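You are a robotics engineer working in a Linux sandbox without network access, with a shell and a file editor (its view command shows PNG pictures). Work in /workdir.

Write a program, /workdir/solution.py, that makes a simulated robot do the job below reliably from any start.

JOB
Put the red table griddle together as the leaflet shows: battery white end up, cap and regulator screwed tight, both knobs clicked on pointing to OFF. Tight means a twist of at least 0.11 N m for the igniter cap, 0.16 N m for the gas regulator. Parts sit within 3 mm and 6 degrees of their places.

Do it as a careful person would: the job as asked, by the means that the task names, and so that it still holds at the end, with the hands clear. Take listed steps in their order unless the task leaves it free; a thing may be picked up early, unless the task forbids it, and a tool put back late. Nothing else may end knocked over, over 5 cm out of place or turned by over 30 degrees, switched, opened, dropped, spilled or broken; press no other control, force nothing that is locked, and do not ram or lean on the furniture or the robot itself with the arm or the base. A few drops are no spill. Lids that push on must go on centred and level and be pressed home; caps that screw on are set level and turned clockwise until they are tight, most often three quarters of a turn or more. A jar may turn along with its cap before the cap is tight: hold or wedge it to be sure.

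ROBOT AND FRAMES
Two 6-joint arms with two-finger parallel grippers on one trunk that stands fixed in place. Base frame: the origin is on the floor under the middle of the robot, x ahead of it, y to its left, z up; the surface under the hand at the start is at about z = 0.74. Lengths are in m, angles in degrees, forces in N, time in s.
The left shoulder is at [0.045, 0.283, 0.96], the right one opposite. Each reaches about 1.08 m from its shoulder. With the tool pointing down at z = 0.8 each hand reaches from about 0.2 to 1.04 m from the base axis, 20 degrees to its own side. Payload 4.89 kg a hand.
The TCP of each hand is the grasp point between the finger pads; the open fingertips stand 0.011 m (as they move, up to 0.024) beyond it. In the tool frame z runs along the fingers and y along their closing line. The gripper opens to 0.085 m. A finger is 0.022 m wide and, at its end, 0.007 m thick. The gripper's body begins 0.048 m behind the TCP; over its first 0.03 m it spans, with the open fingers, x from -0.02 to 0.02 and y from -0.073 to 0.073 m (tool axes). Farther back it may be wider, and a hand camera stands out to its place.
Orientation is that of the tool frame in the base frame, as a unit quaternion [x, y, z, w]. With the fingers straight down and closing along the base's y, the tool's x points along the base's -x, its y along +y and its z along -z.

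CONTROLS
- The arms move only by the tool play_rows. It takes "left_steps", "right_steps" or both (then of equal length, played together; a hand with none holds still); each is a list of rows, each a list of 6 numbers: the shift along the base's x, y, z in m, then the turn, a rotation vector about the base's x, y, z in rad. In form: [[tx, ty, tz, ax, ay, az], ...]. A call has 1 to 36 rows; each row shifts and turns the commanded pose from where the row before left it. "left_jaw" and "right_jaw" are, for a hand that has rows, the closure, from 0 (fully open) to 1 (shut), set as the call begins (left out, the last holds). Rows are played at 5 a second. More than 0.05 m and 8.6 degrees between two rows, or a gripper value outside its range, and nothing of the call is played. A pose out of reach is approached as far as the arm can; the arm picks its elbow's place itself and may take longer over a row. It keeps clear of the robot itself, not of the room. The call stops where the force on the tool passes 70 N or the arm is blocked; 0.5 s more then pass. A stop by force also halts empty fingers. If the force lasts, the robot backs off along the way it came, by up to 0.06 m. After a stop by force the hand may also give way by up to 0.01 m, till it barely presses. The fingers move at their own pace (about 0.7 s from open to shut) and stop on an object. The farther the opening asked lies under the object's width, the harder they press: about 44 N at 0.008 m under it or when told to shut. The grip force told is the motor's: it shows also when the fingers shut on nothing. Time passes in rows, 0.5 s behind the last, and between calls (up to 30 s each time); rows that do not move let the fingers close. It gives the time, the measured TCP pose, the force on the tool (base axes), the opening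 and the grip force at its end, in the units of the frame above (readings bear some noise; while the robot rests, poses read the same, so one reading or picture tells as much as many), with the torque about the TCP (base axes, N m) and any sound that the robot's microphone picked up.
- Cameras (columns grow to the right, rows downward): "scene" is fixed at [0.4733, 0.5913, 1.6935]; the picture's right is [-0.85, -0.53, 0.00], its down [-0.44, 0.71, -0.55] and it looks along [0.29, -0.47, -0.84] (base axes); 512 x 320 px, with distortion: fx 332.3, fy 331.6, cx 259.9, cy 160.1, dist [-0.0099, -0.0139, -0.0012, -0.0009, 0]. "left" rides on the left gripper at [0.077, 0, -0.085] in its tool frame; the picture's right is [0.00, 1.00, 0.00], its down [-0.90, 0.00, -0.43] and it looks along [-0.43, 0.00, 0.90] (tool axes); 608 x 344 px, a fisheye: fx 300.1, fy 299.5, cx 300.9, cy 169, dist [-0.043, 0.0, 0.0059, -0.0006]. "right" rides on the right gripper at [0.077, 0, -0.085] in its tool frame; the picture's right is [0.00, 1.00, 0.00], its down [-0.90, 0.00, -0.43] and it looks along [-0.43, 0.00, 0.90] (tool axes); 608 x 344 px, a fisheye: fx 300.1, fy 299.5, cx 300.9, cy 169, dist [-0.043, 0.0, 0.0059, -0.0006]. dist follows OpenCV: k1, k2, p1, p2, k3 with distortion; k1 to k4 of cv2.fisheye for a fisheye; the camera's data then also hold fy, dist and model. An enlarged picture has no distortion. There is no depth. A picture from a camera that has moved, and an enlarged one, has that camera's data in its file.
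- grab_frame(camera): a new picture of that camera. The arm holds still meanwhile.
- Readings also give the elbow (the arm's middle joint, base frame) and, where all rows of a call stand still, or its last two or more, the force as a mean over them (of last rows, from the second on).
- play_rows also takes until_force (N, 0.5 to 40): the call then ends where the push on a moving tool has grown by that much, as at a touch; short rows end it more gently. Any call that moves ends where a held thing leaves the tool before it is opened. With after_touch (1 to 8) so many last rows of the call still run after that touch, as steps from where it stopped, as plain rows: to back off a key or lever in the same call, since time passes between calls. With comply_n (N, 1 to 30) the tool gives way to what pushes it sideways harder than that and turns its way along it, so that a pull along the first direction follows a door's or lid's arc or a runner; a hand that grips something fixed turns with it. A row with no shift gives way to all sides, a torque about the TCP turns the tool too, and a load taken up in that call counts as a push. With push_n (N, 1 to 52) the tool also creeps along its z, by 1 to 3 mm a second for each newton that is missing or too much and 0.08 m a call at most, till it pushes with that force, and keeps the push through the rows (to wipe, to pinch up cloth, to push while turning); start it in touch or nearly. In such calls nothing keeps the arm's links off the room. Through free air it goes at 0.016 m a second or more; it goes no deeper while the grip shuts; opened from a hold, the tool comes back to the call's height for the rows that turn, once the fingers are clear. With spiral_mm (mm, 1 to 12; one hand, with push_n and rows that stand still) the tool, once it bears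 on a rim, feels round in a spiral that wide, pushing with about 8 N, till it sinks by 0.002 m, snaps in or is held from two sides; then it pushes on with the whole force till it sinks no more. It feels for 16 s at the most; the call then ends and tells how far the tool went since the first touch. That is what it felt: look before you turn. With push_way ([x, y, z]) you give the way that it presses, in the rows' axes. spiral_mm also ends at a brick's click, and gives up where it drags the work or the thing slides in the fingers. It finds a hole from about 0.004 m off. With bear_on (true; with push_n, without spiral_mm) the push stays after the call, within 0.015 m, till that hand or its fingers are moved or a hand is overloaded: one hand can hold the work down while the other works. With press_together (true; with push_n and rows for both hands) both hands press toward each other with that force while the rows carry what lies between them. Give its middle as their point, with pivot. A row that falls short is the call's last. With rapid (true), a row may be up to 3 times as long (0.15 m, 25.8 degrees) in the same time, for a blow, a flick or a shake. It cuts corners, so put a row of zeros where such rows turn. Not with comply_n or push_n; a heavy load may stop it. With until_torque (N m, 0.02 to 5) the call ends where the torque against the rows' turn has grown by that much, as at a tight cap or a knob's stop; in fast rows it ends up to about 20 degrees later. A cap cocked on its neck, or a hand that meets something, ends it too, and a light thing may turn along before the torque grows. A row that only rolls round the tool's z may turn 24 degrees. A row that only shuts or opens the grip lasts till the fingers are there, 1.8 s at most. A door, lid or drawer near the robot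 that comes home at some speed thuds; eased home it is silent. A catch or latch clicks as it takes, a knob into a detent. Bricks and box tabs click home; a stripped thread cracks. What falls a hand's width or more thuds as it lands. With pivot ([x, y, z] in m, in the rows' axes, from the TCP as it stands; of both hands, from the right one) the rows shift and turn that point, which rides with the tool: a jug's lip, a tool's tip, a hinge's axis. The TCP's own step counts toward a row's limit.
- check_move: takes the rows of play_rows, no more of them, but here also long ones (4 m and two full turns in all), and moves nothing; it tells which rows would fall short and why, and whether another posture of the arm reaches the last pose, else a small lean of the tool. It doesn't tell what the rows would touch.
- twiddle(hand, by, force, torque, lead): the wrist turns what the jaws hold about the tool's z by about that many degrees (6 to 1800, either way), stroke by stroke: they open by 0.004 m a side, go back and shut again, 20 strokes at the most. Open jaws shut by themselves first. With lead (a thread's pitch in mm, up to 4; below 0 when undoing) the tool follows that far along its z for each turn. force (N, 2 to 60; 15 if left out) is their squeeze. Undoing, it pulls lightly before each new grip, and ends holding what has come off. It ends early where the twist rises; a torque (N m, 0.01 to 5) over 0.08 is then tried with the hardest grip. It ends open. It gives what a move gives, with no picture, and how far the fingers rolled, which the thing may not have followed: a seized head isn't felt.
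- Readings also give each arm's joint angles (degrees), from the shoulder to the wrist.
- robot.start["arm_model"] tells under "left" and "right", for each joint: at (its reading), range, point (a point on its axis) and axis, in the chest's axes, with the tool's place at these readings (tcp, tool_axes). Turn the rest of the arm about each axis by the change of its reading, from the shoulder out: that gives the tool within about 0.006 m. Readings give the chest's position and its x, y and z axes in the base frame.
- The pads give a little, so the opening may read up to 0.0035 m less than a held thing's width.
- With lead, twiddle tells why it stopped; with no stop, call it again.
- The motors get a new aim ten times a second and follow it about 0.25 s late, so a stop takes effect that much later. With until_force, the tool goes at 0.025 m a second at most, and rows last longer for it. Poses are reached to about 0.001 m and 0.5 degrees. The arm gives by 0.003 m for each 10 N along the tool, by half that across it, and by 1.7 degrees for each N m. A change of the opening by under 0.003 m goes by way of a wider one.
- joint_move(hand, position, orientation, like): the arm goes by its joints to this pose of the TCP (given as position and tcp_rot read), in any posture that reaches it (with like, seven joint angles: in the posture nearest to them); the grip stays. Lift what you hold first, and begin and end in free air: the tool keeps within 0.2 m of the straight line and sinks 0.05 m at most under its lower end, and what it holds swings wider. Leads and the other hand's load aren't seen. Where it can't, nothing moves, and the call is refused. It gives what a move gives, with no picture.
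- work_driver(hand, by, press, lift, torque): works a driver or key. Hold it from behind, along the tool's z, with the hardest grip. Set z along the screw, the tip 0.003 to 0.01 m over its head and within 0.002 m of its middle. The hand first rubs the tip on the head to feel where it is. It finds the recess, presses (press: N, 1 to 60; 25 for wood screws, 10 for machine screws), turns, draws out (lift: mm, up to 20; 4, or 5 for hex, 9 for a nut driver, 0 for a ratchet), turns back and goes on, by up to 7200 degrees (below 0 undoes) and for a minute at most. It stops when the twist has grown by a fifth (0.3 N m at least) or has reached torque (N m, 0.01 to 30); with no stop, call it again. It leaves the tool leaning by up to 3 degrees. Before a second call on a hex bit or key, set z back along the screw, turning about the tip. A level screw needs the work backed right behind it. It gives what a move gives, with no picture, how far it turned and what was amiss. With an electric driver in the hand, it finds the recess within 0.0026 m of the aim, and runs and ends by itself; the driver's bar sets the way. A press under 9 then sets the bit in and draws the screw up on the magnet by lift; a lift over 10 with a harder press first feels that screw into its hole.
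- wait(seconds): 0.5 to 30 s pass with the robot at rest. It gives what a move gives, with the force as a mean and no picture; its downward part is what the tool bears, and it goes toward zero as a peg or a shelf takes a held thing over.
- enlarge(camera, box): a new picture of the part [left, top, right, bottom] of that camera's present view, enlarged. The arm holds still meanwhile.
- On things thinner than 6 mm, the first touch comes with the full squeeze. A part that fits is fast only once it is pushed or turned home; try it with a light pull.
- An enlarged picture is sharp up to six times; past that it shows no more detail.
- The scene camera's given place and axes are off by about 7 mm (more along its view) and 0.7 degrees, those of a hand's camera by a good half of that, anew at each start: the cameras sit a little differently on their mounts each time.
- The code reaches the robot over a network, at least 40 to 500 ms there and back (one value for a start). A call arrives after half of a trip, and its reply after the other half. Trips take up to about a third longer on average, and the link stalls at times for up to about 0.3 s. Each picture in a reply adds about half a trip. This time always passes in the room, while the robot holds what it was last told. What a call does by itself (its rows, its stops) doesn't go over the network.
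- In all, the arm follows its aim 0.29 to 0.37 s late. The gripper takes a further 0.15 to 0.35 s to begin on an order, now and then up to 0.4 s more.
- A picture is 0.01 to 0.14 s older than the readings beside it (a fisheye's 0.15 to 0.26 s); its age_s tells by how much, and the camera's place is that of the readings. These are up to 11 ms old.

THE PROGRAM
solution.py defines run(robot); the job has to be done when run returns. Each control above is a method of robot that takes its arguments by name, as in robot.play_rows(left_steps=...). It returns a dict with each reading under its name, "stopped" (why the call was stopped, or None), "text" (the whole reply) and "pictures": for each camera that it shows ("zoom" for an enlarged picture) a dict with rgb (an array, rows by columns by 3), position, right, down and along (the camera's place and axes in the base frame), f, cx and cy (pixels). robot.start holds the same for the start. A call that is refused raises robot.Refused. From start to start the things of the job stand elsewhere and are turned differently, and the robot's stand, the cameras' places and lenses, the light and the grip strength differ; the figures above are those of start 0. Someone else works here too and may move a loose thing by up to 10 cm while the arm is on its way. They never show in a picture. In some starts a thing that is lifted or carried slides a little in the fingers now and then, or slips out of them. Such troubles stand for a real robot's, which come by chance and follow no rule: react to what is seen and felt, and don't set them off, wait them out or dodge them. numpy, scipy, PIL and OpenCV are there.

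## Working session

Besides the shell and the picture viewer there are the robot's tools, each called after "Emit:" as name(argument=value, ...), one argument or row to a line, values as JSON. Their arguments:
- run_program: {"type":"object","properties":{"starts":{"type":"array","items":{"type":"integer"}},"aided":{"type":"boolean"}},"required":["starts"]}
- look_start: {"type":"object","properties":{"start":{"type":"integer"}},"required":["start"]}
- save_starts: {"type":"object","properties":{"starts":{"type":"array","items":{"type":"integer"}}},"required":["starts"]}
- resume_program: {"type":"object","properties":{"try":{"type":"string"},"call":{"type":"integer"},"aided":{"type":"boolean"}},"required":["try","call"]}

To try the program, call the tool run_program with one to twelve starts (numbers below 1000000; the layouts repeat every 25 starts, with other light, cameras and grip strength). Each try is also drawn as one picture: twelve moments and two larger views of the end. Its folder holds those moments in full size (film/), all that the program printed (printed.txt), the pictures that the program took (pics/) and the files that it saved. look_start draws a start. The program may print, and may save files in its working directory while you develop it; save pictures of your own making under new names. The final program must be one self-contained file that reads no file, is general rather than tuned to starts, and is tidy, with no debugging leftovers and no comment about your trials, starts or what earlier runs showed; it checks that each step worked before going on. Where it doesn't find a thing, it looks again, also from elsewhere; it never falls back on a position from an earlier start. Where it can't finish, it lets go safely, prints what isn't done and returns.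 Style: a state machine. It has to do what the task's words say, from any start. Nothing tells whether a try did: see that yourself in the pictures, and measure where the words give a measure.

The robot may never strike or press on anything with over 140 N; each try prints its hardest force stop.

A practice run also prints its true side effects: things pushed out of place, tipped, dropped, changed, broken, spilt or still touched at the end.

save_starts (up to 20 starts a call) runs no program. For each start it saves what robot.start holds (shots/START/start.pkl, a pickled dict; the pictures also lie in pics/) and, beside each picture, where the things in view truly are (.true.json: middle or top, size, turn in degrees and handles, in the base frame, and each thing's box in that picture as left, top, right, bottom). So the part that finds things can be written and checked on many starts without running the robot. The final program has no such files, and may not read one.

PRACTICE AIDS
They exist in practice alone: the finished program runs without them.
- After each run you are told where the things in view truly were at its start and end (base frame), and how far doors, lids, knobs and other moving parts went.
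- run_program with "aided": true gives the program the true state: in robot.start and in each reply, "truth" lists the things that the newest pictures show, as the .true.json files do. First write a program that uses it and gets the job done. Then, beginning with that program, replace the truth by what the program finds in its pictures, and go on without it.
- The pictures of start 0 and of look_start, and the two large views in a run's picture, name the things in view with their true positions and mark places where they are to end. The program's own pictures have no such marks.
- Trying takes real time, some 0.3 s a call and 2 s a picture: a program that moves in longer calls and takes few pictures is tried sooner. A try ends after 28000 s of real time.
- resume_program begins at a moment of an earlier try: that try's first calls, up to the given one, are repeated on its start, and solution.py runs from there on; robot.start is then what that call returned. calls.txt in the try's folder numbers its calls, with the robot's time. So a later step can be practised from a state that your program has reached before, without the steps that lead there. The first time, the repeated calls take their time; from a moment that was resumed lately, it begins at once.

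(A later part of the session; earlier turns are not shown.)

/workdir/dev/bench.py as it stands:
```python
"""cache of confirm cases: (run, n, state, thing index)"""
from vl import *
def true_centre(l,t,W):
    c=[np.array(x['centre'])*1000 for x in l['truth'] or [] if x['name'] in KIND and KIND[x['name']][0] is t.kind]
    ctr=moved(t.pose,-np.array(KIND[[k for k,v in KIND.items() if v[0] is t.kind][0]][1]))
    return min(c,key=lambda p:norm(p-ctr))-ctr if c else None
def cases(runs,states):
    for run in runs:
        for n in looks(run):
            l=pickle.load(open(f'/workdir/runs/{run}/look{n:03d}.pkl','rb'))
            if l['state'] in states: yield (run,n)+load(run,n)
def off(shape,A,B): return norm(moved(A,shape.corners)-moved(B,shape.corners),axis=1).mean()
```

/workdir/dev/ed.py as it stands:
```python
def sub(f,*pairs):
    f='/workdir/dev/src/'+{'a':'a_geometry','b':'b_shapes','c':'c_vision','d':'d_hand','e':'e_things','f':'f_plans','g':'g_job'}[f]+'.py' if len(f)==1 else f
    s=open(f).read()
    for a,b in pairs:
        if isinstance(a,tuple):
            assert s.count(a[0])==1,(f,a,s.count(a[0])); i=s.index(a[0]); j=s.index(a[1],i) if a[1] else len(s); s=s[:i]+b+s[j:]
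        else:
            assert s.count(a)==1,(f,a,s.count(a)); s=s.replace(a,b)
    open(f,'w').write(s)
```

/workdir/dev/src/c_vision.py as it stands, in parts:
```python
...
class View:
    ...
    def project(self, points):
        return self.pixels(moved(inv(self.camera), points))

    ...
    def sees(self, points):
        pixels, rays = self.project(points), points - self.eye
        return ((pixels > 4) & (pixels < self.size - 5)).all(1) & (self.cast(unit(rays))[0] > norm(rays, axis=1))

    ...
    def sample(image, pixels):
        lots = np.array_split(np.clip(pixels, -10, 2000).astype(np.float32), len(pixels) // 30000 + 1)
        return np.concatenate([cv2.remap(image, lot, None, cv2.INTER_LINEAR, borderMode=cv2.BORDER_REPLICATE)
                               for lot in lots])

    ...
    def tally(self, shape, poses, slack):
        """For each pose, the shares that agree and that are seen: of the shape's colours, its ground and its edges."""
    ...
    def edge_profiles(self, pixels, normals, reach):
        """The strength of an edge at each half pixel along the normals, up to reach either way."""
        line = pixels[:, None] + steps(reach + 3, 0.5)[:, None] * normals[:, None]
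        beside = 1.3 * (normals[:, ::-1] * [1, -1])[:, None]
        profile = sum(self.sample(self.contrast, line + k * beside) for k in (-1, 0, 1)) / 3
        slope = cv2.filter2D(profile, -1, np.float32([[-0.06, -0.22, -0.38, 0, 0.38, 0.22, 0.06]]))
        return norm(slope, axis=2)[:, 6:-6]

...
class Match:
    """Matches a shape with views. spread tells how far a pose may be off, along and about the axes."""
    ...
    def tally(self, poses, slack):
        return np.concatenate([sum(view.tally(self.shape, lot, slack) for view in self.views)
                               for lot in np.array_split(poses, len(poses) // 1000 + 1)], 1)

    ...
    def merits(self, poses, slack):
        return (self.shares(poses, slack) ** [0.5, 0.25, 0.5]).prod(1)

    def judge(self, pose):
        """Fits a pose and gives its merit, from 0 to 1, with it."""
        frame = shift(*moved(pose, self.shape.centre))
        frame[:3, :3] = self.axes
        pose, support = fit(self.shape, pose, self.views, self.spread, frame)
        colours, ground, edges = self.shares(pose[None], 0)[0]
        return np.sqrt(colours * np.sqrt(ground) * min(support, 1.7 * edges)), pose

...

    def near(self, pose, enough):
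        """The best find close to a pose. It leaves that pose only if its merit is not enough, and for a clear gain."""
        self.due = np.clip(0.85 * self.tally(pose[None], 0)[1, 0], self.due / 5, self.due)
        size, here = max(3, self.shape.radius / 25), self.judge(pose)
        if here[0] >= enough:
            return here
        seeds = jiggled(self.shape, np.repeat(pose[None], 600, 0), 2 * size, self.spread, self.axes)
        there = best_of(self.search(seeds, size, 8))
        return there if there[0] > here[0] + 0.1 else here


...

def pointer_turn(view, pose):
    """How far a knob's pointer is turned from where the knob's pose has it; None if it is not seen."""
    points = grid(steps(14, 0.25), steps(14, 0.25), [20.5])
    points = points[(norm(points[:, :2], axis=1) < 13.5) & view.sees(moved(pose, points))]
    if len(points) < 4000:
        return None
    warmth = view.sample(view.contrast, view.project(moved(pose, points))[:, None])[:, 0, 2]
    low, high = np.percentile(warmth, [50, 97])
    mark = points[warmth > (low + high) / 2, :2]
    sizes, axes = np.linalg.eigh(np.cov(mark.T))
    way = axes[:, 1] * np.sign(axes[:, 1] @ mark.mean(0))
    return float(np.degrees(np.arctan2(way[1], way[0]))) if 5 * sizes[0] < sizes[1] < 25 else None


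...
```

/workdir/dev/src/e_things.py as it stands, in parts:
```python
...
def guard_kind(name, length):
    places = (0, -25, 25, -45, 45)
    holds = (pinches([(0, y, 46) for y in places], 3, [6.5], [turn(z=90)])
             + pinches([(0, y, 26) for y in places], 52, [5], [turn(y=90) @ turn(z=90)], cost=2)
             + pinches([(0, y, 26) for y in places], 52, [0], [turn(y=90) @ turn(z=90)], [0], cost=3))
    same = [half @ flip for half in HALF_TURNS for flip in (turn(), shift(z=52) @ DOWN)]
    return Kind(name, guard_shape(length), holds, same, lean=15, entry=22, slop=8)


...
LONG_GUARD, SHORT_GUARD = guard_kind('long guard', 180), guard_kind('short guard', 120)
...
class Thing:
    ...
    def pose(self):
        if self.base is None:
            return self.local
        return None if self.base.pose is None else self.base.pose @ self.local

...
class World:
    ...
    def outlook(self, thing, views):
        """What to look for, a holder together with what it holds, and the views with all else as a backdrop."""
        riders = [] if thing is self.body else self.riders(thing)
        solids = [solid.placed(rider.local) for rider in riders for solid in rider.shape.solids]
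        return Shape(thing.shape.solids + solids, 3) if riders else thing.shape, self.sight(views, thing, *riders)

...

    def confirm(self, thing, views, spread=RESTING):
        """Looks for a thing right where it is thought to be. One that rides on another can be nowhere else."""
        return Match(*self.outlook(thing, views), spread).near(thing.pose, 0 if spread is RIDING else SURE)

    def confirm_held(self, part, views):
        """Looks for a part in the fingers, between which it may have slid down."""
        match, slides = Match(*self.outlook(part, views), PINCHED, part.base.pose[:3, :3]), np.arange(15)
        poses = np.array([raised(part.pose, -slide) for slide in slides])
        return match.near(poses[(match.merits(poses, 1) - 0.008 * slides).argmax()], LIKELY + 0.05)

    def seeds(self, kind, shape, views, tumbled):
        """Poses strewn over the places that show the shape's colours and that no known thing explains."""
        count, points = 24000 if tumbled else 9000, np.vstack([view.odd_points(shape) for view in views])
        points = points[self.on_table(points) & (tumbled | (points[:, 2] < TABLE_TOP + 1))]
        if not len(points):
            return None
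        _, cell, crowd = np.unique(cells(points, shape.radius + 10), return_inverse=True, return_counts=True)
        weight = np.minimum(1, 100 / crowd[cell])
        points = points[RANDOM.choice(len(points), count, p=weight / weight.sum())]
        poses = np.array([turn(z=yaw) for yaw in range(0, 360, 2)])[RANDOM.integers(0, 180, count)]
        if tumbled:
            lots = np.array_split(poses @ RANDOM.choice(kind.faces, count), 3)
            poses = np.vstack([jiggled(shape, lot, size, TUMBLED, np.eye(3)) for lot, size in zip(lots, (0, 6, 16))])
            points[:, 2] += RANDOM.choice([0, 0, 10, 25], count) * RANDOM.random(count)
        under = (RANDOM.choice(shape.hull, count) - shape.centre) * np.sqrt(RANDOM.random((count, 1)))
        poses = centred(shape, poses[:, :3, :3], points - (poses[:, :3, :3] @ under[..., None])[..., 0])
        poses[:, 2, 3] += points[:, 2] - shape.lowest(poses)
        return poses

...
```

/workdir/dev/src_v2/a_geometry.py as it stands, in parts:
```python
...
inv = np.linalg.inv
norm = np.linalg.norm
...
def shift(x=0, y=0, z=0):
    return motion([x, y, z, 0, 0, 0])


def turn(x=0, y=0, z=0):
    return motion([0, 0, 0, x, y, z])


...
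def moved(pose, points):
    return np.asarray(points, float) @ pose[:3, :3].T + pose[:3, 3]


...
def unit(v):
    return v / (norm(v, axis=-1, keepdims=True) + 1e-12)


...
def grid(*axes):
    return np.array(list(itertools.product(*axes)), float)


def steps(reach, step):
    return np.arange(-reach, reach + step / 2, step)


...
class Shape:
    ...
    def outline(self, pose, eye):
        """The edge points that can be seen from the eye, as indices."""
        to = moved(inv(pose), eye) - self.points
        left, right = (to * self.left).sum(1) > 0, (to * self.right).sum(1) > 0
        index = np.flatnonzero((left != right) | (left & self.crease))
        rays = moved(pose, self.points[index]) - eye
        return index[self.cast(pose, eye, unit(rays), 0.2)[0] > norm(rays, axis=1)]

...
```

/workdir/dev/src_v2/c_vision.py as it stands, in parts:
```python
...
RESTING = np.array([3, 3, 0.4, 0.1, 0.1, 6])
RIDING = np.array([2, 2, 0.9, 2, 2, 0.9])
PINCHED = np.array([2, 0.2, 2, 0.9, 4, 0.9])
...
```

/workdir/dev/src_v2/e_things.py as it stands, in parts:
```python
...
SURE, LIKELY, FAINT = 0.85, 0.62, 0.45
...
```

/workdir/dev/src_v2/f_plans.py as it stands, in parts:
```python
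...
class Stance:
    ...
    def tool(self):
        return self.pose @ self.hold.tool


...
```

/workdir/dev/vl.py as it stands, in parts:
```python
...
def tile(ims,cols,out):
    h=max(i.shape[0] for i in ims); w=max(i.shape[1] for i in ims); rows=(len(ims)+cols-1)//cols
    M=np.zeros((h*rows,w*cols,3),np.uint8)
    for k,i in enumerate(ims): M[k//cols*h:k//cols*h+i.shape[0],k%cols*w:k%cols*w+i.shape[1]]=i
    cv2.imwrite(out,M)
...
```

View /workdir/pics/v.png

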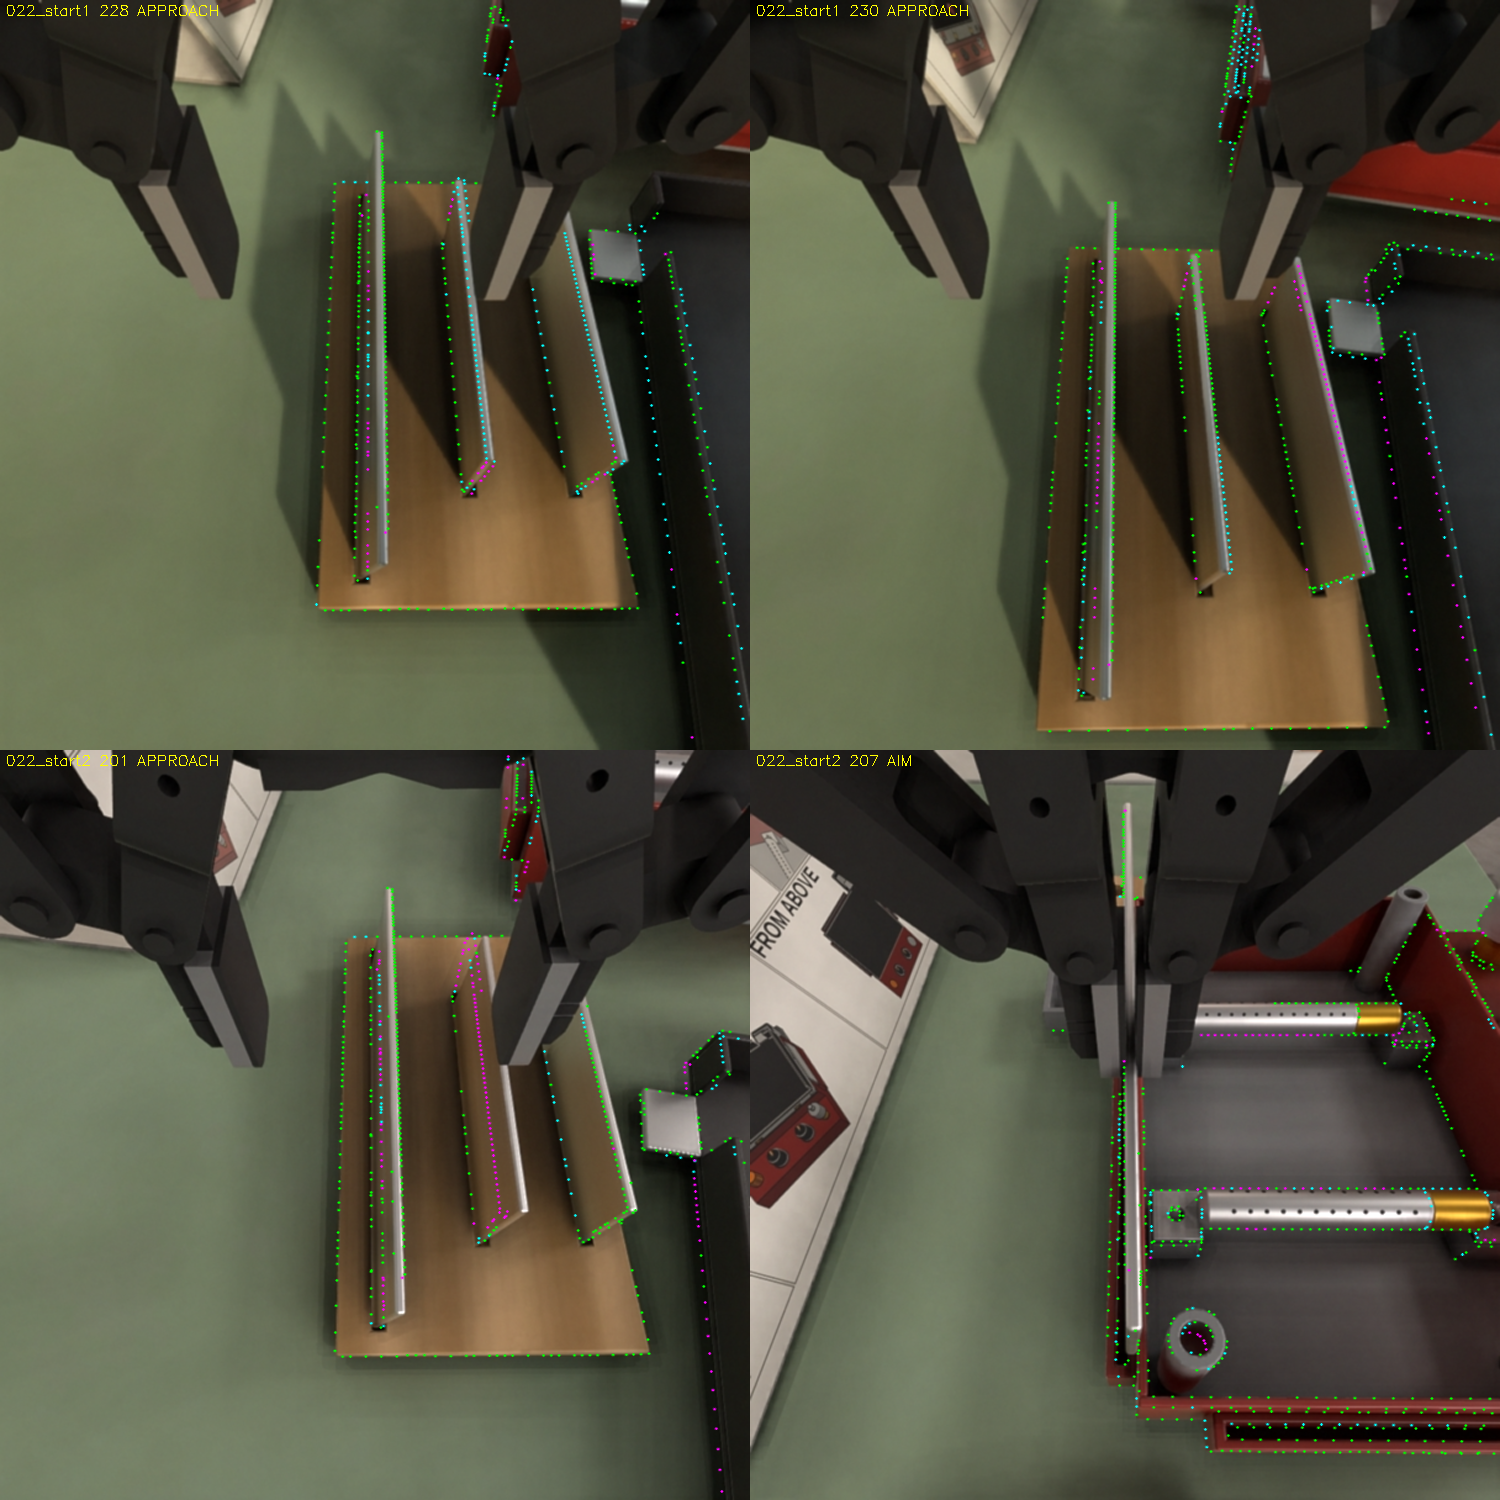

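```bash
cd /workdir/dev; cat > /tmp/e2.py <<'EOF'
import sys; sys.path.insert(0,'/workdir/dev')
from ed import sub
sub('c',('''    def near(self, pose, enough):
        """The best find close to a pose. It leaves that pose only if its merit is not enough, and for a clear gain."""
        self.due = np.clip(0.85 * self.tally(pose[None], 0)[1, 0], self.due / 5, self.due)
        size, here = max(3, self.shape.radius / 25), self.judge(pose)
''','''    def near(self, pose, enough, moves=(np.eye(4),)):
        """The best find close to a pose, or to where one of the likely moves takes it; it strays only for a clear gain."""
        self.due = np.clip(0.85 * self.tally(pose[None], 0)[1, 0], self.due / 5, self.due)
        poses = pose @ np.array(moves)
        strays = norm((poses - pose)[:, :3] @ np.c_[self.shape.corners, np.ones(len(self.shape.corners))].T, axis=1).max(1)
        size, here = max(3, self.shape.radius / 25), self.judge(poses[(self.merits(poses, 1) - 0.008 * strays).argmax()])
'''),
('def pointer_turn(','''def end_shift(view, shape, pose):
    """How far a sheet that is seen edge-on lies along its y from a pose, by the short edges at its ends."""
    index = shape.outline(pose, view.eye)
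    points, offsets = shape.points[index[np.abs(shape.tangents[index, 0]) > 0.9]], steps(8, 0.1)
    points = points[view.sees(moved(pose, points))]
    if not len(points):
        return 0.0
    pixels = view.project(moved(pose, points + offsets[:, None, None] * [0, 1, 0]))
    along = unit(np.gradient(pixels, axis=0))
    strength = view.edge_profiles(pixels.reshape(-1, 2), along.reshape(-1, 2), 1).max(1).reshape(len(offsets), -1)
    return offsets[(np.sqrt(strength).sum(1) * np.exp(-(offsets / 16) ** 2)).argmax()]


def pointer_turn('''))
sub('e',(('    def confirm(self, thing','    def seeds('),'''    def confirm(self, thing, views, spread=RESTING):
        """Looks for a thing right where it is thought to be. One that rides on another can only lean on its foot."""
        match = Match(*self.outlook(thing, views), spread)
        if spread is RIDING:
            return match.near(thing.pose, 0, [turn(*lean) for lean in grid(steps(6, 1), steps(6, 1))])
        return match.near(thing.pose, SURE)

    def confirm_held(self, part, views):
        """Looks for a part in the fingers, between which it may have slid down."""
        match = Match(*self.outlook(part, views), PINCHED, part.base.pose[:3, :3])
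        return match.near(part.pose, LIKELY + 0.05, [shift(*-slide * part.pose[2, :3]) for slide in range(15)])

'''))
EOF
python /tmp/e2.py; cat > t15.py <<'EOF'
from bench import *
ims=[]
for run,n,l,v,W,h,p in cases(sys.argv[1:],['AIM']):
    if p.base is not h or 'guard' not in p.kind.name: continue
    h.bias=v.tool@inv(h.reading); e=true_centre(l,p,W)
    m,T=W.confirm_held(p,[v]); d=end_shift(v,p.shape,T); 
    tests=[end_shift(v,p.shape,T@shift(y=k))+k for k in (-4,4)]
    print(run[:3],run[9:],n,p.kind.name[:5],f'{m:.2f}',vec(inv(p.pose)@T).round(1),'end',round(d,1),np.round(tests,1),'true',None if e is None else (e@p.pose[:3,:3]).round(1),flush=True)
    T=T@shift(y=d); L=p.shape.points[:,1].max()
    top=p.shape.points[(np.abs(p.shape.tangents[:,0])>.9)]
    P=moved(T,top); u=v.project(P); ends=moved(T,[[0,L,52],[0,-L,52]]); ends=ends[np.argsort(norm(ends-v.eye,axis=1))]
    col=[]
    for c in v.project(ends):
        M=np.float32([[.8,0,c[0]-40],[0,.8,c[1]-80]]); im=np.clip(cv2.warpAffine(v.rgb[...,::-1],M,(100,200),flags=cv2.INTER_LINEAR|cv2.WARP_INVERSE_MAP)*1.2,0,255).astype(np.uint8)
        for q in u: cv2.circle(im,tuple(((q-M[:,2])/.8*16+[180,0]).astype(int)),16,(255,0,255),-1,cv2.LINE_AA,4)
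        col.append(im)
    im=np.vstack(col); cv2.putText(im,f"{run[9:]} {n}",(3,12),0,.4,(0,255,255)); ims.append(im)
tile(ims,15,'/workdir/pics/v.png')
EOF
export OMP_NUM_THREADS=1; python t15.py 016_start{0,1,2,3,4,5,6,7} 022_start1 022_start2
```

```text
016 0 176 long  0.92 [ 0.   0.1  0.2 -0.4  0.   0. ] end 0.1 [-0.6 -0. ] true [-0.5 -1.1 -0.8]
016 0 194 short 0.80 [ 0.2  0.3 -0.6  0.1 -0.3  0.1] end 0.2 [-0.2  0.2] true [-0.7 -0.5 -0.6]
016 0 213 short 0.91 [0.  0.1 0.1 0.  0.1 0.1] end -1.1 [-1.2 -1.1] true [-0.9 -2.1 -0.8]
016 1 167 long  0.92 [ 0.1  0.6 -0.2  0.3 -0.1 -0. ] end 0.1 [0.1 0.2] true [-1.1 -0.2  0.5]
016 1 185 short 0.90 [ 0.2  0.5  0.1 -0.2 -0.2  0. ] end -0.1 [-0.1  0.2] true [0.6 0.6 0.3]
016 1 215 short 0.90 [ 0.1 -0.4 -0.8 -0.3 -0.1 -0. ] end 0.1 [-0.   0.1] true [ 0.6 -0.3  1.4]
016 2 179 long  0.93 [ 0.   0.1  0.2 -0.3 -0.  -0. ] end -0.1 [-1.2  0.1] true [ 0.9 -0.  -0.8]
016 2 197 short 0.94 [-0.   0.   0.   0.1  0.1  0. ] end -0.1 [-0.1  0.2] true [ 0.5 -0.7 -0.5]
016 3 164 long  0.92 [-0.  -0.7 -0.6 -0.6  0.   0. ] end -0.0 [-4.4  0.1] true [-0.8  0.8 -4.2]
016 3 171 long  0.89 [-0.1  0.6 -0.2  0.8  0.2  0.1] end 0.1 [-0.2  0.1] true [-1.5  0.7 -3.6]
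016 3 181 long  0.93 [-0.2  0.7  0.3  0.8  0.2 -0.2] end 0.1 [-0.   0.1] true [-0.4  2.  -3. ]
016 3 191 long  0.94 [-0.  -0.3  0.3 -0.1 -0.   0. ] end -0.2 [-2.  -0.1] true [-0.1  1.3 -3.6]
016 3 209 short 0.90 [-0.  -0.3 -0.2 -0.4  0.1  0. ] end 0.2 [-0.1  0.2] true [ 0.8  0.4 -1. ]
016 3 235 short 0.94 [-0.   1.1 -0.5  0.9  0.1 -0. ] end 1.1 [1.  1.1] true [0.5 1.9 0.1]
016 4 162 long  0.89 [-0.  -0.4  0.2 -0.8  0.   0. ] end -0.2 [-10.5  -0.2] true [-1.2 -0.5  0.3]
016 4 177 short 0.96 [-0.  -0.3  0.2 -0.5  0.2  0. ] end -0.2 [-0.2  0.2] true [ 0.5  0.1 -0. ]
016 4 205 short 0.94 [-0.1 -0.9 -0.1 -0.5  0.2  0. ] end -0.5 [-0.7 -0.5] true [-0.2 -0.9  0.2]
016 5 156 long  0.85 [-0.2  0.1 -0.3  0.3  0.2  0. ] end 2.5 [-1.1  2.6] true [ 0.6  1.6 -0.3]
016 5 172 short 0.94 [-0.1 -0.1 -0.1 -0.4  0.2 -0.1] end 0.1 [-0.2  0.3] true [ 0.2 -1.2 -0.5]
016 5 200 short 0.86 [-0.2  0.8  0.3  1.   0.4  0. ] end 1.1 [1.1 1.1] true [-0.3  1.1  0. ]
016 6 166 long  0.95 [-0.  -0.6  0.5 -0.2  0.1 -0. ] end 1.1 [3.2 1.1] true [ 0.3 -0.7  1.6]
016 6 182 short 0.93 [-0.  -0.4 -0.  -0.2  0.1  0. ] end -0.2 [-0.2  0.2] true [-1.  -1.5 -0.2]
016 6 206 short 0.96 [-0.  -0.2 -0.   0.2  0.1  0. ] end -0.2 [-0.2  0.3] true [-1.3 -1.1  0.2]
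016 7 163 long  0.89 [-0.   0.1  0.  -1.  -0.  -0. ] end 0.2 [0.1 0.2] true [ 1.1  0.3 -0.4]
016 7 180 short 0.93 [ 0.  -0.1  0.1  0.1  0.  -0. ] end -0.4 [-0.4 -0.3] true [-0.3 -1.9 -0.7]
016 7 199 short 0.94 [-0.   0.4 -0.  -0.4  0.1 -0. ] end 0.1 [-0.2  0.2] true [-0.1 -1.2 -0.4]
022 1 237 long  0.92 [ 0.   1.  -0.3  2.2 -0.1  0. ] end 2.6 [-6.3  2.7] true [-0.5 -6.9  0.3]
022 1 247 long  0.88 [ 0.2 -0.3 -0.2 -0.7 -0.4 -0.2] end -6.7 [-6.7  8.5] true [-1.  -7.5  2. ]
022 1 257 long  0.91 [ 0.1 -0.3 -0.6 -1.  -0.2 -0.2] end -7.7 [-7.7  9.9] true [-0.5 -9.4  2.7]
022 1 276 long  0.94 [ 0.2  0.  -0.5  0.1 -0.2 -0.1] end 3.3 [3.3 3.3] true [-0.6  2.9 -0.7]
022 1 302 short 0.88 [ 0.2  0.7  0.2  0.3 -0.2  0.1] end -0.0 [-0.2  0.3] true [0.4 0.8 0.8]
022 1 335 short 0.89 [ 0.2 -0.6 -1.  -0.9 -0.3 -0.1] end 0.3 [-7.8  0.3] true [0.8 1.2 0.6]
022 2 207 long  0.92 [ 0.   0.5  0.2 -0.1 -0.2 -0. ] end 0.3 [-5.6  0.5] true [ 0.1 -5.9 -1. ]
022 2 215 long  0.77 [ 0.2 -0.3 -1.  -0.4 -0.4  0.1] end -4.5 [-4.5  9.6] true [  0.6 -11.7  -2.2]
```

View /workdir/pics/v.png

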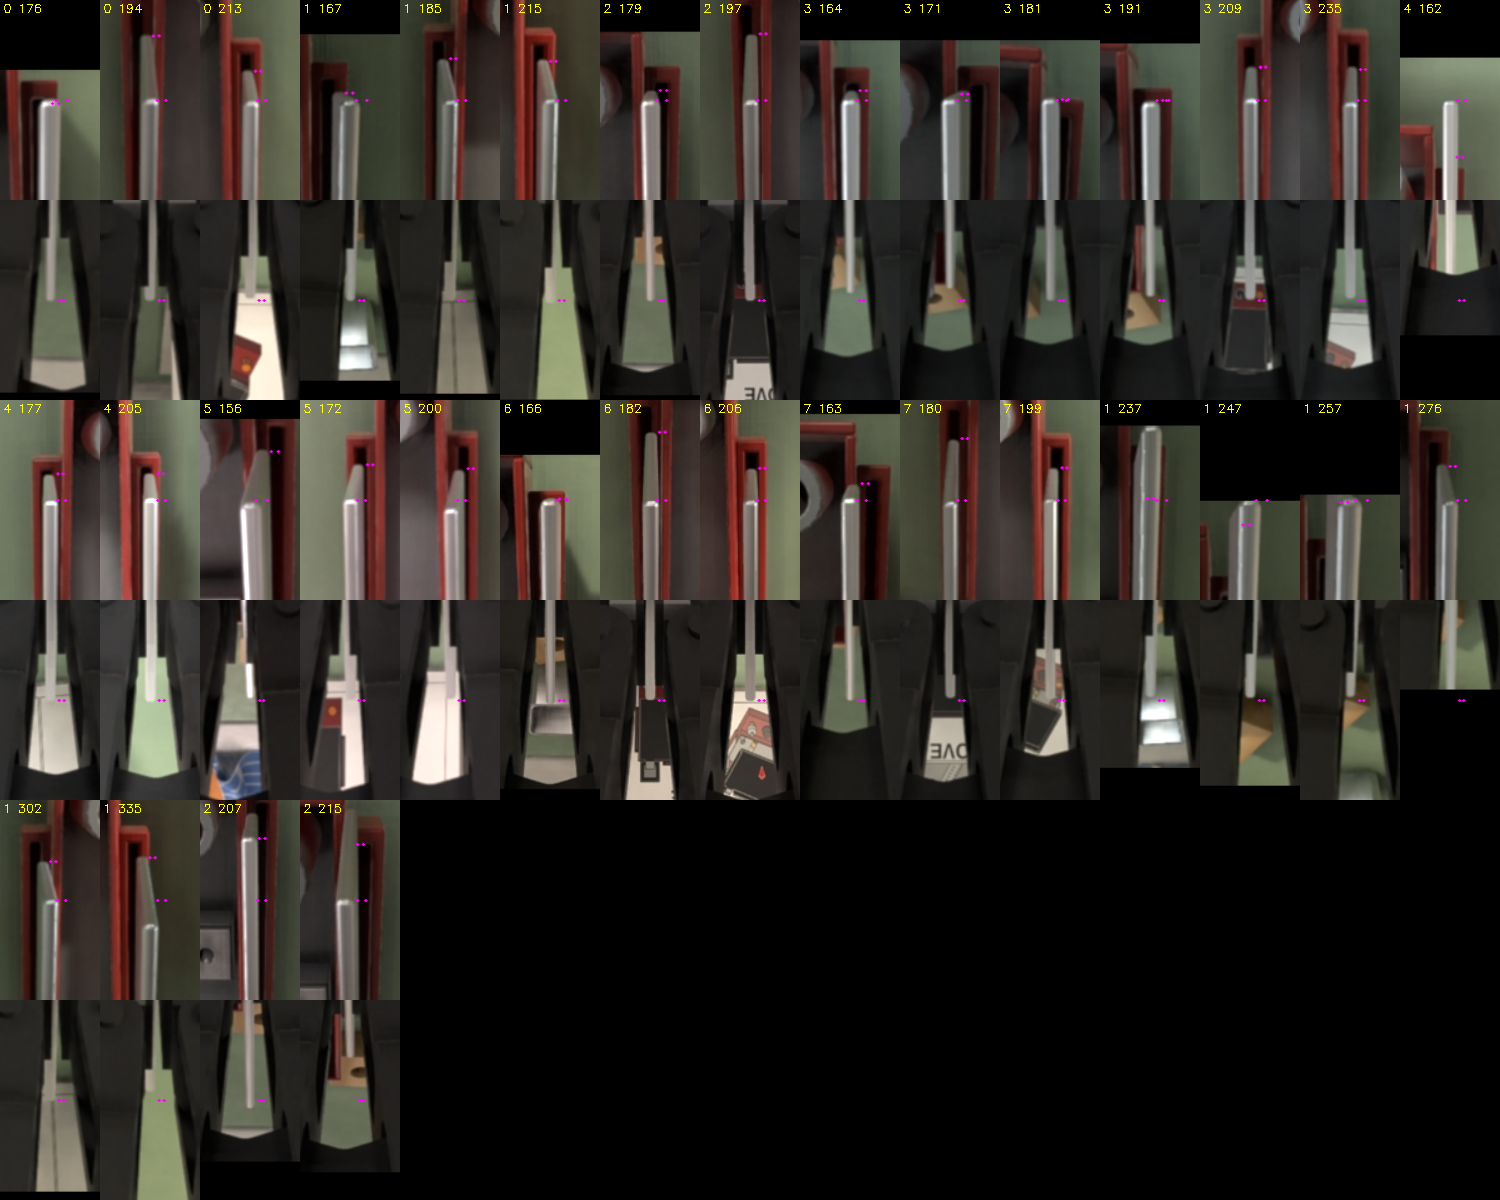

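```bash
cd /workdir/dev; cat > /tmp/e3.py <<'EOF'
import sys; sys.path.insert(0,'/workdir/dev')
from ed import sub
sub('c',(('def end_shift(','def pointer_turn('),'''def aligned_by_end(view, shape, pose):
    """The pose of a sheet seen edge-on, shifted along its y to where its bright upper edge is seen to end."""
    _, half, height = shape.points.max(0)
    ends = moved(pose, grid([0], [-half, half], [0, height]))
    end = ends[norm(ends - view.eye, axis=1).argmin()]
    outward, offsets = pose[:3, 1] * np.sign(pose[:3, 1] @ (end - pose[:3, 3])), steps(9, 0.1)
    line = end + offsets[:, None] * outward
    if abs((view.eye - end) @ pose[:3, 0]) > 20 or not view.sees(end[None] + 2 * outward)[0]:
        return pose
    light = view.sample(view.contrast, view.project(line[:, None] + steps(1, 0.5)[:, None] * pose[:3, 0])).mean((1, 2))
    fall = np.convolve(light, np.r_[-np.ones(8), 0, np.ones(8)], 'valid')
    return shift(*offsets[8 + fall.argmax()] * outward) @ pose


'''))
sub('e',('''        return match.near(part.pose, LIKELY + 0.05, [shift(*-slide * part.pose[2, :3]) for slide in range(15)])''',
'''        pose = aligned_by_end(views[0], part.shape, part.pose) if part.kind in (LONG_GUARD, SHORT_GUARD) else part.pose
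        return match.near(pose, LIKELY + 0.05, [shift(*-slide * pose[2, :3]) for slide in range(15)])'''),
('lean=15, entry=22, slop=8','lean=15, entry=26, slop=8'))
sub('/workdir/dev/t15.py',(('    m,T=W.confirm_held','    top='),'''    m,T=W.confirm_held(p,[v]); d=(inv(p.pose)@aligned_by_end(v,p.shape,p.pose))[1,3]
    tests=[(inv(p.pose)@aligned_by_end(v,p.shape,p.pose@shift(y=k)))[1,3]-d for k in (-4,4)]
    print(run[:3],run[9:],n,p.kind.name[:5],f'{m:.2f}',vec(inv(p.pose)@T).round(1)[1:4],'end',round(d,1),np.round(tests,1),'true',None if e is None else (e@p.pose[:3,:3]).round(1)[1:],flush=True)
    L=p.shape.points[:,1].max()
'''))
EOF
python /tmp/e3.py; export OMP_NUM_THREADS=1; python t15.py 016_start{0,1,2,3,4,5,6,7} 022_start1 022_start2 | sed 's/  */ /g'
```

```text
016 0 176 long 0.92 [ 0.3 0.2 -0.3] end 0.5 [-4.5 0. ] true [-1.1 -0.8]
016 0 194 short 0.80 [ 0.2 -0.6 0.1] end -0.1 [0. 0.] true [-0.5 -0.6]
016 0 213 short 0.92 [-5.5 0. 0.9] end -6.3 [-5.3 5.4] true [-2.1 -0.8]
016 1 167 long 0.92 [ 0.7 -0.3 0.3] end 0.4 [0. 0.] true [-0.2 0.5]
016 1 185 short 0.90 [ 0.6 0. -0.2] end 0.7 [0. 0.] true [0.6 0.3]
016 1 215 short 0.90 [-0.7 -0.9 -0.6] end -0.2 [-12. 0.] true [-0.3 1.4]
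016 2 179 long 0.93 [-0.9 0.3 -0. ] end -0.8 [-0. 0.] true [-0. -0.8]
016 2 197 short 0.94 [-0.1 0.1 0. ] end -0.2 [0. 0.] true [-0.7 -0.5]
016 3 164 long 0.91 [-0.8 0.4 0.4] end -1.3 [-0. 0.] true [ 0.8 -4.2]
016 3 171 long 0.90 [ 0.4 -0.2 0.6] end -0.2 [-0. 0.] true [ 0.7 -3.6]
016 3 181 long 0.94 [0.7 0.3 0.8] end -0.2 [-0. 0.] true [ 2. -3.]
016 3 191 long 0.94 [-0.3 0.3 -0.1] end -0.1 [-0. 0.] true [ 1.3 -3.6]
016 3 209 short 0.91 [-5.5 0.3 0.6] end -6.1 [0. 6.1] true [ 0.4 -1. ]
016 3 235 short 0.93 [-4.9 0.2 0.6] end -5.4 [-6.8 7. ] true [1.9 0.1]
016 4 162 long 0.89 [-0.4 0.2 -0.8] end -0.1 [-0. 0.] true [-0.5 0.3]
016 4 177 short 0.88 [-8.4 0.2 -0.1] end -8.2 [-0.1 8.4] true [ 0.1 -0. ]
016 4 205 short 0.95 [-1.3 -0.3 -0.1] end -1.3 [-8.5 0. ] true [-0.9 0.2]
016 5 156 long 0.91 [ 2.3 -0.4 -0.2] end 2.5 [0. 0.] true [ 1.6 -0.3]
016 5 172 short 0.94 [-0. -0.2 -0.4] end 0.3 [0. 0.] true [-1.2 -0.5]
016 5 200 short 0.88 [ 2.2 -0.1 -0.3] end 2.5 [0. 0.] true [1.1 0. ]
016 6 166 long 0.94 [-1.1 0.4 -0.7] end -0.6 [-3.4 0. ] true [-0.7 1.6]
016 6 182 short 0.93 [-0.4 -0. -0.2] end -0.2 [0. 0.] true [-1.5 -0.2]
016 6 206 short 0.94 [-6.9 -2.9 -1. ] end -6.2 [-0. 5.7] true [-1.1 0.2]
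016 7 163 long 0.90 [ 0.6 -0.8 -0.5] end 0.9 [-10.1 0. ] true [ 0.3 -0.4]
016 7 180 short 0.93 [-0.2 0.2 0.1] end -0.3 [0. 0.] true [-1.9 -0.7]
016 7 199 short 0.91 [-5.1 0.1 0.5] end -5.6 [-6.6 6.4] true [-1.2 -0.4]
022 1 237 long 0.91 [-5.9 -0.4 2.4] end -7.0 [ 0. 12.8] true [-6.9 0.3]
022 1 247 long 0.91 [-7. -0.4 -1.2] end -6.3 [2.3 3.1] true [-7.5 2. ]
022 1 257 long 0.90 [-8. -0.4 -1. ] end -7.4 [-0. 7.9] true [-9.4 2.7]
022 1 276 long 0.97 [ 2.8 -0.5 -0.5] end 3.3 [0. 0.] true [ 2.9 -0.7]
022 1 302 short 0.88 [0.8 0.1 0.3] end 0.4 [ 0. -0.] true [0.8 0.8]
022 1 335 short 0.83 [ 4.6 -1. -0.7] end 5.0 [-17.2 0. ] true [1.2 0.6]
022 2 207 long 0.91 [-5.3 -0.9 -0.4] end -5.1 [-4.7 16.2] true [-5.9 -1. ]
022 2 215 long 0.82 [-4.5 -5.6 -1. ] end -4.6 [0. 0.4] true [-11.7 -2.2]
```

```bash
cd /workdir/dev; cat > /tmp/e3.py <<'EOF'
import sys; sys.path.insert(0,'/workdir/dev')
from ed import sub
sub('c',(('def aligned_by_end(','def pointer_turn('),'''def aligned_by_end(view, shape, pose):
    """The pose of a sheet seen edge-on, shifted along its y to where the light falls off at its nearer end."""
    eye, (_, half, height), offsets = moved(inv(pose), view.eye), shape.points.max(0), steps(9, 0.1)
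    corners = grid([0], [half * np.sign(eye[1])], [0, height])
    corners = corners[np.argsort(norm(corners - eye, axis=1))]
    if abs(eye[0]) > 20 or not view.sees(moved(pose, 1.02 * corners[:1]))[0]:
        return pose
    falls, strip = [], grid(steps(1, 0.5), offsets * np.sign(eye[1]), [0]).reshape(5, -1, 3)
    for corner in corners:
        light = view.sample(view.contrast, view.project(moved(pose, corner + strip))).mean((0, 2))
        falls.append(np.convolve(light, np.r_[-np.ones(6), 0, np.ones(6)], 'valid').clip(0) ** 0.5)
    worth = falls[0] + (abs(eye[1]) > half + 3) * maximum_filter1d(falls[1], 25)
    return pose @ shift(y=np.sign(eye[1]) * offsets[6 + worth.argmax()])


'''))
sub('a',('from scipy.spatial import ConvexHull','from scipy.ndimage import maximum_filter1d\nfrom scipy.spatial import ConvexHull'))
EOF
python /tmp/e3.py; export OMP_NUM_THREADS=1; python t15.py 016_start{0,1,2,3,4,5,6,7} 022_start1 022_start2 | sed 's/  */ /g'
```

```text
016 0 176 long 0.92 [ 0.3 0.2 -0.3] end 0.5 [-4.5 0. ] true [-1.1 -0.8]
016 0 194 short 0.80 [ 0.3 -0.6 0.1] end -0.0 [0. 0.] true [-0.5 -0.6]
016 0 213 short 0.93 [-1.3 -0.2 -0.5] end -0.8 [-0. 0.] true [-2.1 -0.8]
016 1 167 long 0.92 [ 0.7 -0.3 0.3] end 0.4 [0. 0.] true [-0.2 0.5]
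016 1 185 short 0.90 [ 0.6 -0. -0.2] end 0.8 [0. 0.] true [0.6 0.3]
016 1 215 short 0.90 [-0.7 -0.9 -0.6] end -0.2 [0. 0.] true [-0.3 1.4]
016 2 179 long 0.93 [ 0.1 0.2 -0.3] end 0.3 [-0. 0.] true [-0. -0.8]
016 2 197 short 0.94 [-0. 0.1 0. ] end -0.1 [0. 0.] true [-0.7 -0.5]
016 3 164 long 0.91 [-0.8 0.4 0.4] end -1.3 [-0. 0.] true [ 0.8 -4.2]
016 3 171 long 0.89 [ 0.6 -0.2 0.8] end 0.0 [-0.1 0. ] true [ 0.7 -3.6]
016 3 181 long 0.94 [0.7 0.3 0.8] end -0.1 [0. 0.] true [ 2. -3.]
016 3 191 long 0.94 [-0.3 0.3 -0.1] end 0.0 [-0. 0.] true [ 1.3 -3.6]
016 3 209 short 0.90 [-0.3 -0.2 -0.4] end 0.1 [0. 0.] true [ 0.4 -1. ]
016 3 235 short 0.95 [ 1.4 -0.3 -0.3] end 1.6 [-0. 0.] true [1.9 0.1]
016 4 162 long 0.89 [-0.4 0.2 -0.8] end -0.1 [-0. 0.] true [-0.5 0.3]
016 4 177 short 0.96 [-0.3 0.2 -0.5] end 0.2 [0. 0.] true [ 0.1 -0. ]
016 4 205 short 0.94 [-5.6 0.2 0.2] end -6.0 [-0. 4.8] true [-0.9 0.2]
016 5 156 long 0.91 [ 2.3 -0.4 -0.2] end 2.5 [0. 0.] true [ 1.6 -0.3]
016 5 172 short 0.94 [-0. -0.2 -0.4] end 0.3 [0. 0.] true [-1.2 -0.5]
016 5 200 short 0.88 [ 2.2 -0.1 -0.3] end 2.5 [0. 0.] true [1.1 0. ]
016 6 166 long 0.94 [-1.1 0.4 -0.7] end -0.5 [-3.5 0. ] true [-0.7 1.6]
016 6 182 short 0.93 [-0.4 -0. -0.2] end -0.2 [0. 0.] true [-1.5 -0.2]
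016 6 206 short 0.96 [-0.2 -0.2 0.2] end -0.5 [0. 0.] true [-1.1 0.2]
016 7 163 long 0.89 [ 3.6 -1.9 -0.9] end 3.5 [-12.7 0. ] true [ 0.3 -0.4]
016 7 180 short 0.93 [-0.2 0.2 0.1] end -0.3 [0. 0.] true [-1.9 -0.7]
016 7 199 short 0.94 [ 0.6 0. -0.2] end 0.8 [ 0. -0.] true [-1.2 -0.4]
022 1 237 long 0.91 [-5.9 -0.4 2.4] end -7.0 [0. 4.4] true [-6.9 0.3]
022 1 247 long 0.91 [-7.1 -0.4 -1.2] end -6.5 [2.5 8.4] true [-7.5 2. ]
022 1 257 long 0.90 [-8. -1.2 -1.4] end -7.3 [ 0. 11.7] true [-9.4 2.7]
022 1 276 long 0.97 [ 2.8 -0.5 -0.5] end 3.3 [0. 0.] true [ 2.9 -0.7]
022 1 302 short 0.88 [0.8 0.1 0.3] end 0.4 [ 0. -0.] true [0.8 0.8]
022 1 335 short 0.73 [-8.4 -5.9 -1.8] end -7.2 [-2.2 12.3] true [1.2 0.6]
022 2 207 long 0.91 [ 1.6 0. -0.4] end 1.9 [-0. 0.] true [-5.9 -1. ]
022 2 215 long 0.82 [-4.5 -5.6 -1. ] end -4.6 [0. 0.2] true [-11.7 -2.2]
```

```bash
cd /workdir/dev; cat > /tmp/t16.py <<'EOF'
import sys; sys.path.insert(0,'/workdir/dev')
from bench import *
ims=[]
for run,n,l,v,W,h,p in cases(sys.argv[1:],['AIM']):
    if p.base is not h or 'guard' not in p.kind.name: continue
    h.bias=v.tool@inv(h.reading); pose=p.pose; shape=p.shape
    eye, (_, half, height), offsets = moved(inv(pose), v.eye), shape.points.max(0), steps(12, 0.1)
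    corners = grid([0], [half * np.sign(eye[1])], [0, height]); c = corners[np.argsort(norm(corners - eye, axis=1))][0]
    strip=grid(steps(1, 0.5), offsets * np.sign(eye[1]), [0]).reshape(5, -1, 3)
    light=v.sample(v.rgb.mean(2),v.project(moved(pose,c+strip))).mean(0)
    im=np.zeros((110,250,3),np.uint8); cv2.line(im,(120,0),(120,110),(80,80,80)); cv2.polylines(im,[np.int32(np.c_[np.arange(241),108-light*.4])],False,(0,255,0)); cv2.putText(im,f"{run[9:]} {n}",(3,100),0,.4,(0,255,255)); ims.append(im)
tile(ims,5,'/workdir/pics/v.png')
EOF
python /tmp/t16.py 016_start{0,1,2,3,4,5,6,7} 022_start1 022_start2
```

```text
(no output)
```

View /workdir/pics/v.png

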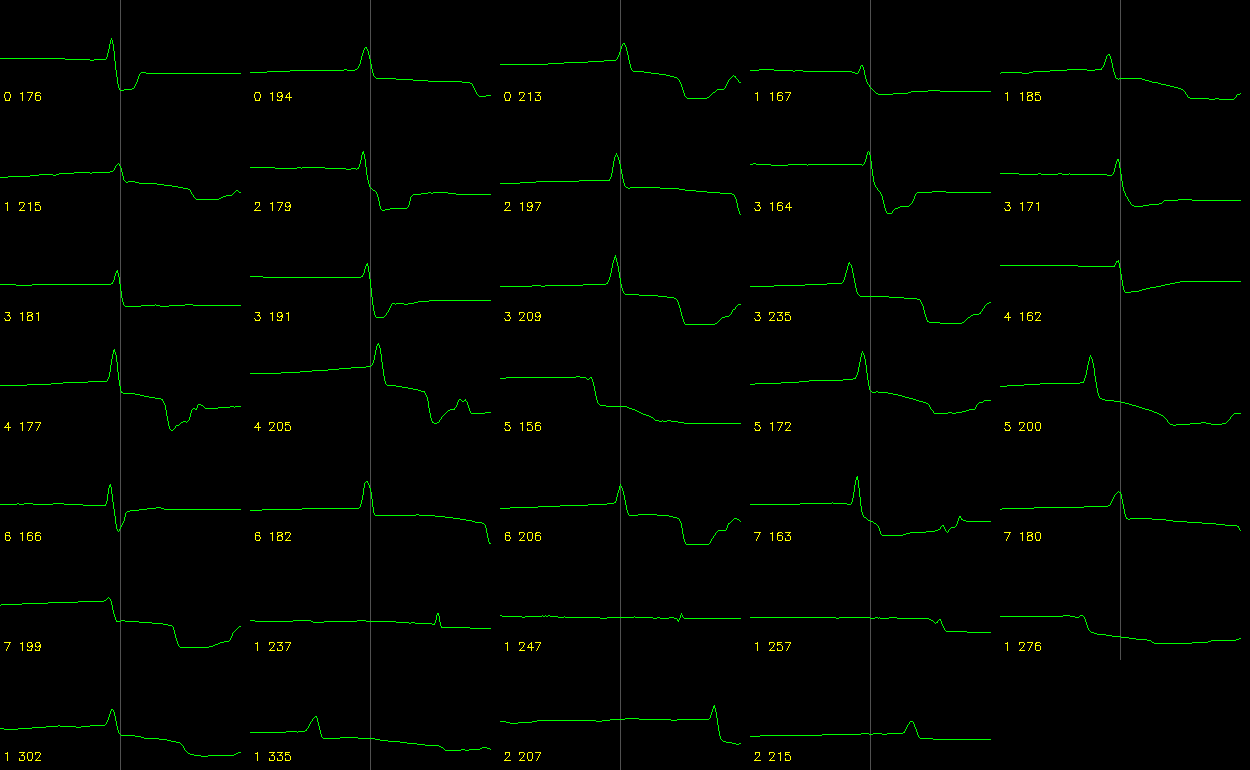

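```bash
cd /workdir/dev; cat > /tmp/e3.py <<'EOF'
import sys; sys.path.insert(0,'/workdir/dev')
from ed import sub
sub('c',(('def aligned_by_end(','def pointer_turn('),'''def aligned_by_end(view, shape, pose):
    """The pose of a sheet seen edge-on, shifted along its y to where the even light on its upper edge ends."""
    eye, (_, half, height), offsets = moved(inv(pose), view.eye), shape.points.max(0), steps(10, 0.1)
    outward = np.sign(eye[1])
    strip = grid(steps(1, 0.5), outward * (half + offsets), [height * (eye[2] > height / 2)]).reshape(5, -1, 3)
    light = view.sample(view.rgb.mean(2), view.project(moved(pose, strip))).mean(0)
    fall = light[:-6] - light[6:]
    ends = np.flatnonzero((fall[:-1] > 10) & (fall[:-1] > fall[1:]))
    if abs(eye[0]) > 20 or not len(ends) or not view.sees(moved(pose, strip[2, :ends[0] + 6])).all():
        return pose
    return pose @ shift(y=outward * offsets[ends[0] + 4])


'''))
sub('a',('from scipy.ndimage import maximum_filter1d\n',''))
EOF
python /tmp/e3.py; export OMP_NUM_THREADS=1; python t15.py 016_start{0,1,2,3,4,5,6,7} 022_start1 022_start2 | sed 's/  */ /g' | awk '{printf "%s | ", $0; if (NR%2==0) print ""}' | sed 's/016 //g; s/short/s/g; s/long/l/g'
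```

```text
0 176 l 0.92 [ 0.2 0.2 -0.3] end 0.4 [-0. 0.] true [-1.1 -0.8] | 0 194 s 0.80 [ 0.2 -0.6 0.1] end -0.1 [0. 0.] true [-0.5 -0.6] | 
0 213 s 0.93 [-1.3 -0.2 -0.5] end -0.9 [0. 0.] true [-2.1 -0.8] | 1 167 l 0.92 [ 0.7 -0.3 0.3] end 0.4 [0. 0.] true [-0.2 0.5] | 
1 185 s 0.90 [ 0.6 0. -0.2] end 0.7 [0. 0.] true [0.6 0.3] | 1 215 s 0.91 [-0.8 0.2 -0.5] end -0.3 [-0. 0.] true [-0.3 1.4] | 
2 179 l 0.93 [ 0.1 0.2 -0.3] end 0.3 [-0. 0.] true [-0. -0.8] | 2 197 s 0.94 [-0.1 0.1 0. ] end -0.2 [0. 0.] true [-0.7 -0.5] | 
3 164 l 0.92 [-0.8 0.3 -0.6] end -0.3 [-0. 0.] true [ 0.8 -4.2] | 3 171 l 0.90 [ 0.4 -0.2 0.6] end -0.2 [-0. 0.] true [ 0.7 -3.6] | 
3 181 l 0.94 [0.7 0.3 0.8] end -0.1 [0. 0.] true [ 2. -3.] | 3 191 l 0.93 [-1.1 0.1 -1. ] end -0.2 [0. 0.] true [ 1.3 -3.6] | 
3 209 s 0.90 [-0.3 -0.2 -0.4] end -0.0 [0. 0.] true [ 0.4 -1. ] | 3 235 s 0.96 [ 1.1 0.1 -0.4] end 1.5 [-0. 0.] true [1.9 0.1] | 
4 162 l 0.89 [-0.4 0.2 -0.8] end -0.2 [-0. 0.] true [-0.5 0.3] | 4 177 s 0.96 [-0.3 0.2 -0.5] end 0.1 [-0. 0.] true [ 0.1 -0. ] | 
4 205 s 0.95 [-1.3 -0.3 -0.1] end -1.3 [0. 0.] true [-0.9 0.2] | 5 156 l 0.91 [ 2.3 -0.4 -0.2] end 2.4 [-0. 0.] true [ 1.6 -0.3] | 
5 172 s 0.94 [-0. -0.2 -0.4] end 0.3 [0. 0.] true [-1.2 -0.5] | 5 200 s 0.88 [ 2.2 -0.1 -0.3] end 2.4 [-0. 0.] true [1.1 0. ] | 
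6 166 l 0.94 [ 0.4 0.6 -0.2] end 0.6 [-0. 0.] true [-0.7 1.6] | 6 182 s 0.93 [-0.4 -0. -0.2] end -0.2 [0. 0.] true [-1.5 -0.2] | 
6 206 s 0.96 [-0.2 -0.2 0.2] end -0.5 [0. 0.] true [-1.1 0.2] | 7 163 l 0.90 [ 0.6 -0.8 -0.5] end 0.9 [-0. 0.] true [ 0.3 -0.4] | 
7 180 s 0.93 [-0.2 0.2 0.1] end -0.4 [0. 0.] true [-1.9 -0.7] | 7 199 s 0.94 [ 0.6 0.1 -0.2] end 0.6 [0. 0.] true [-1.2 -0.4] | 
022 1 237 l 0.92 [ 1. -0.3 2.2] end 0.0 [-4. 4.] true [-6.9 0.3] | 022 1 247 l 0.88 [-0.3 -0.2 -0.7] end 0.0 [-4. 4.] true [-7.5 2. ] | 
022 1 257 l 0.90 [-6.5 -1.1 -1.1] end -6.3 [ 0. 10.3] true [-9.4 2.7] | 022 1 276 l 0.97 [ 2.8 -0.5 -0.5] end 3.3 [0. 0.] true [ 2.9 -0.7] | 
022 1 302 s 0.88 [0.8 0.1 0.3] end 0.3 [0. 0.] true [0.8 0.8] | 022 1 335 s 0.83 [ 4.6 -1. -0.7] end 5.0 [-0. 0.] true [1.2 0.6] | 
022 2 207 l 0.92 [ 0.5 0.2 -0.1] end -0.0 [-9.8 4. ] true [-5.9 -1. ] | 022 2 215 l 0.79 [-5.1 -1.9 -0.7] end -4.7 [-0. 0.] true [-11.7 -2.2] | 
```

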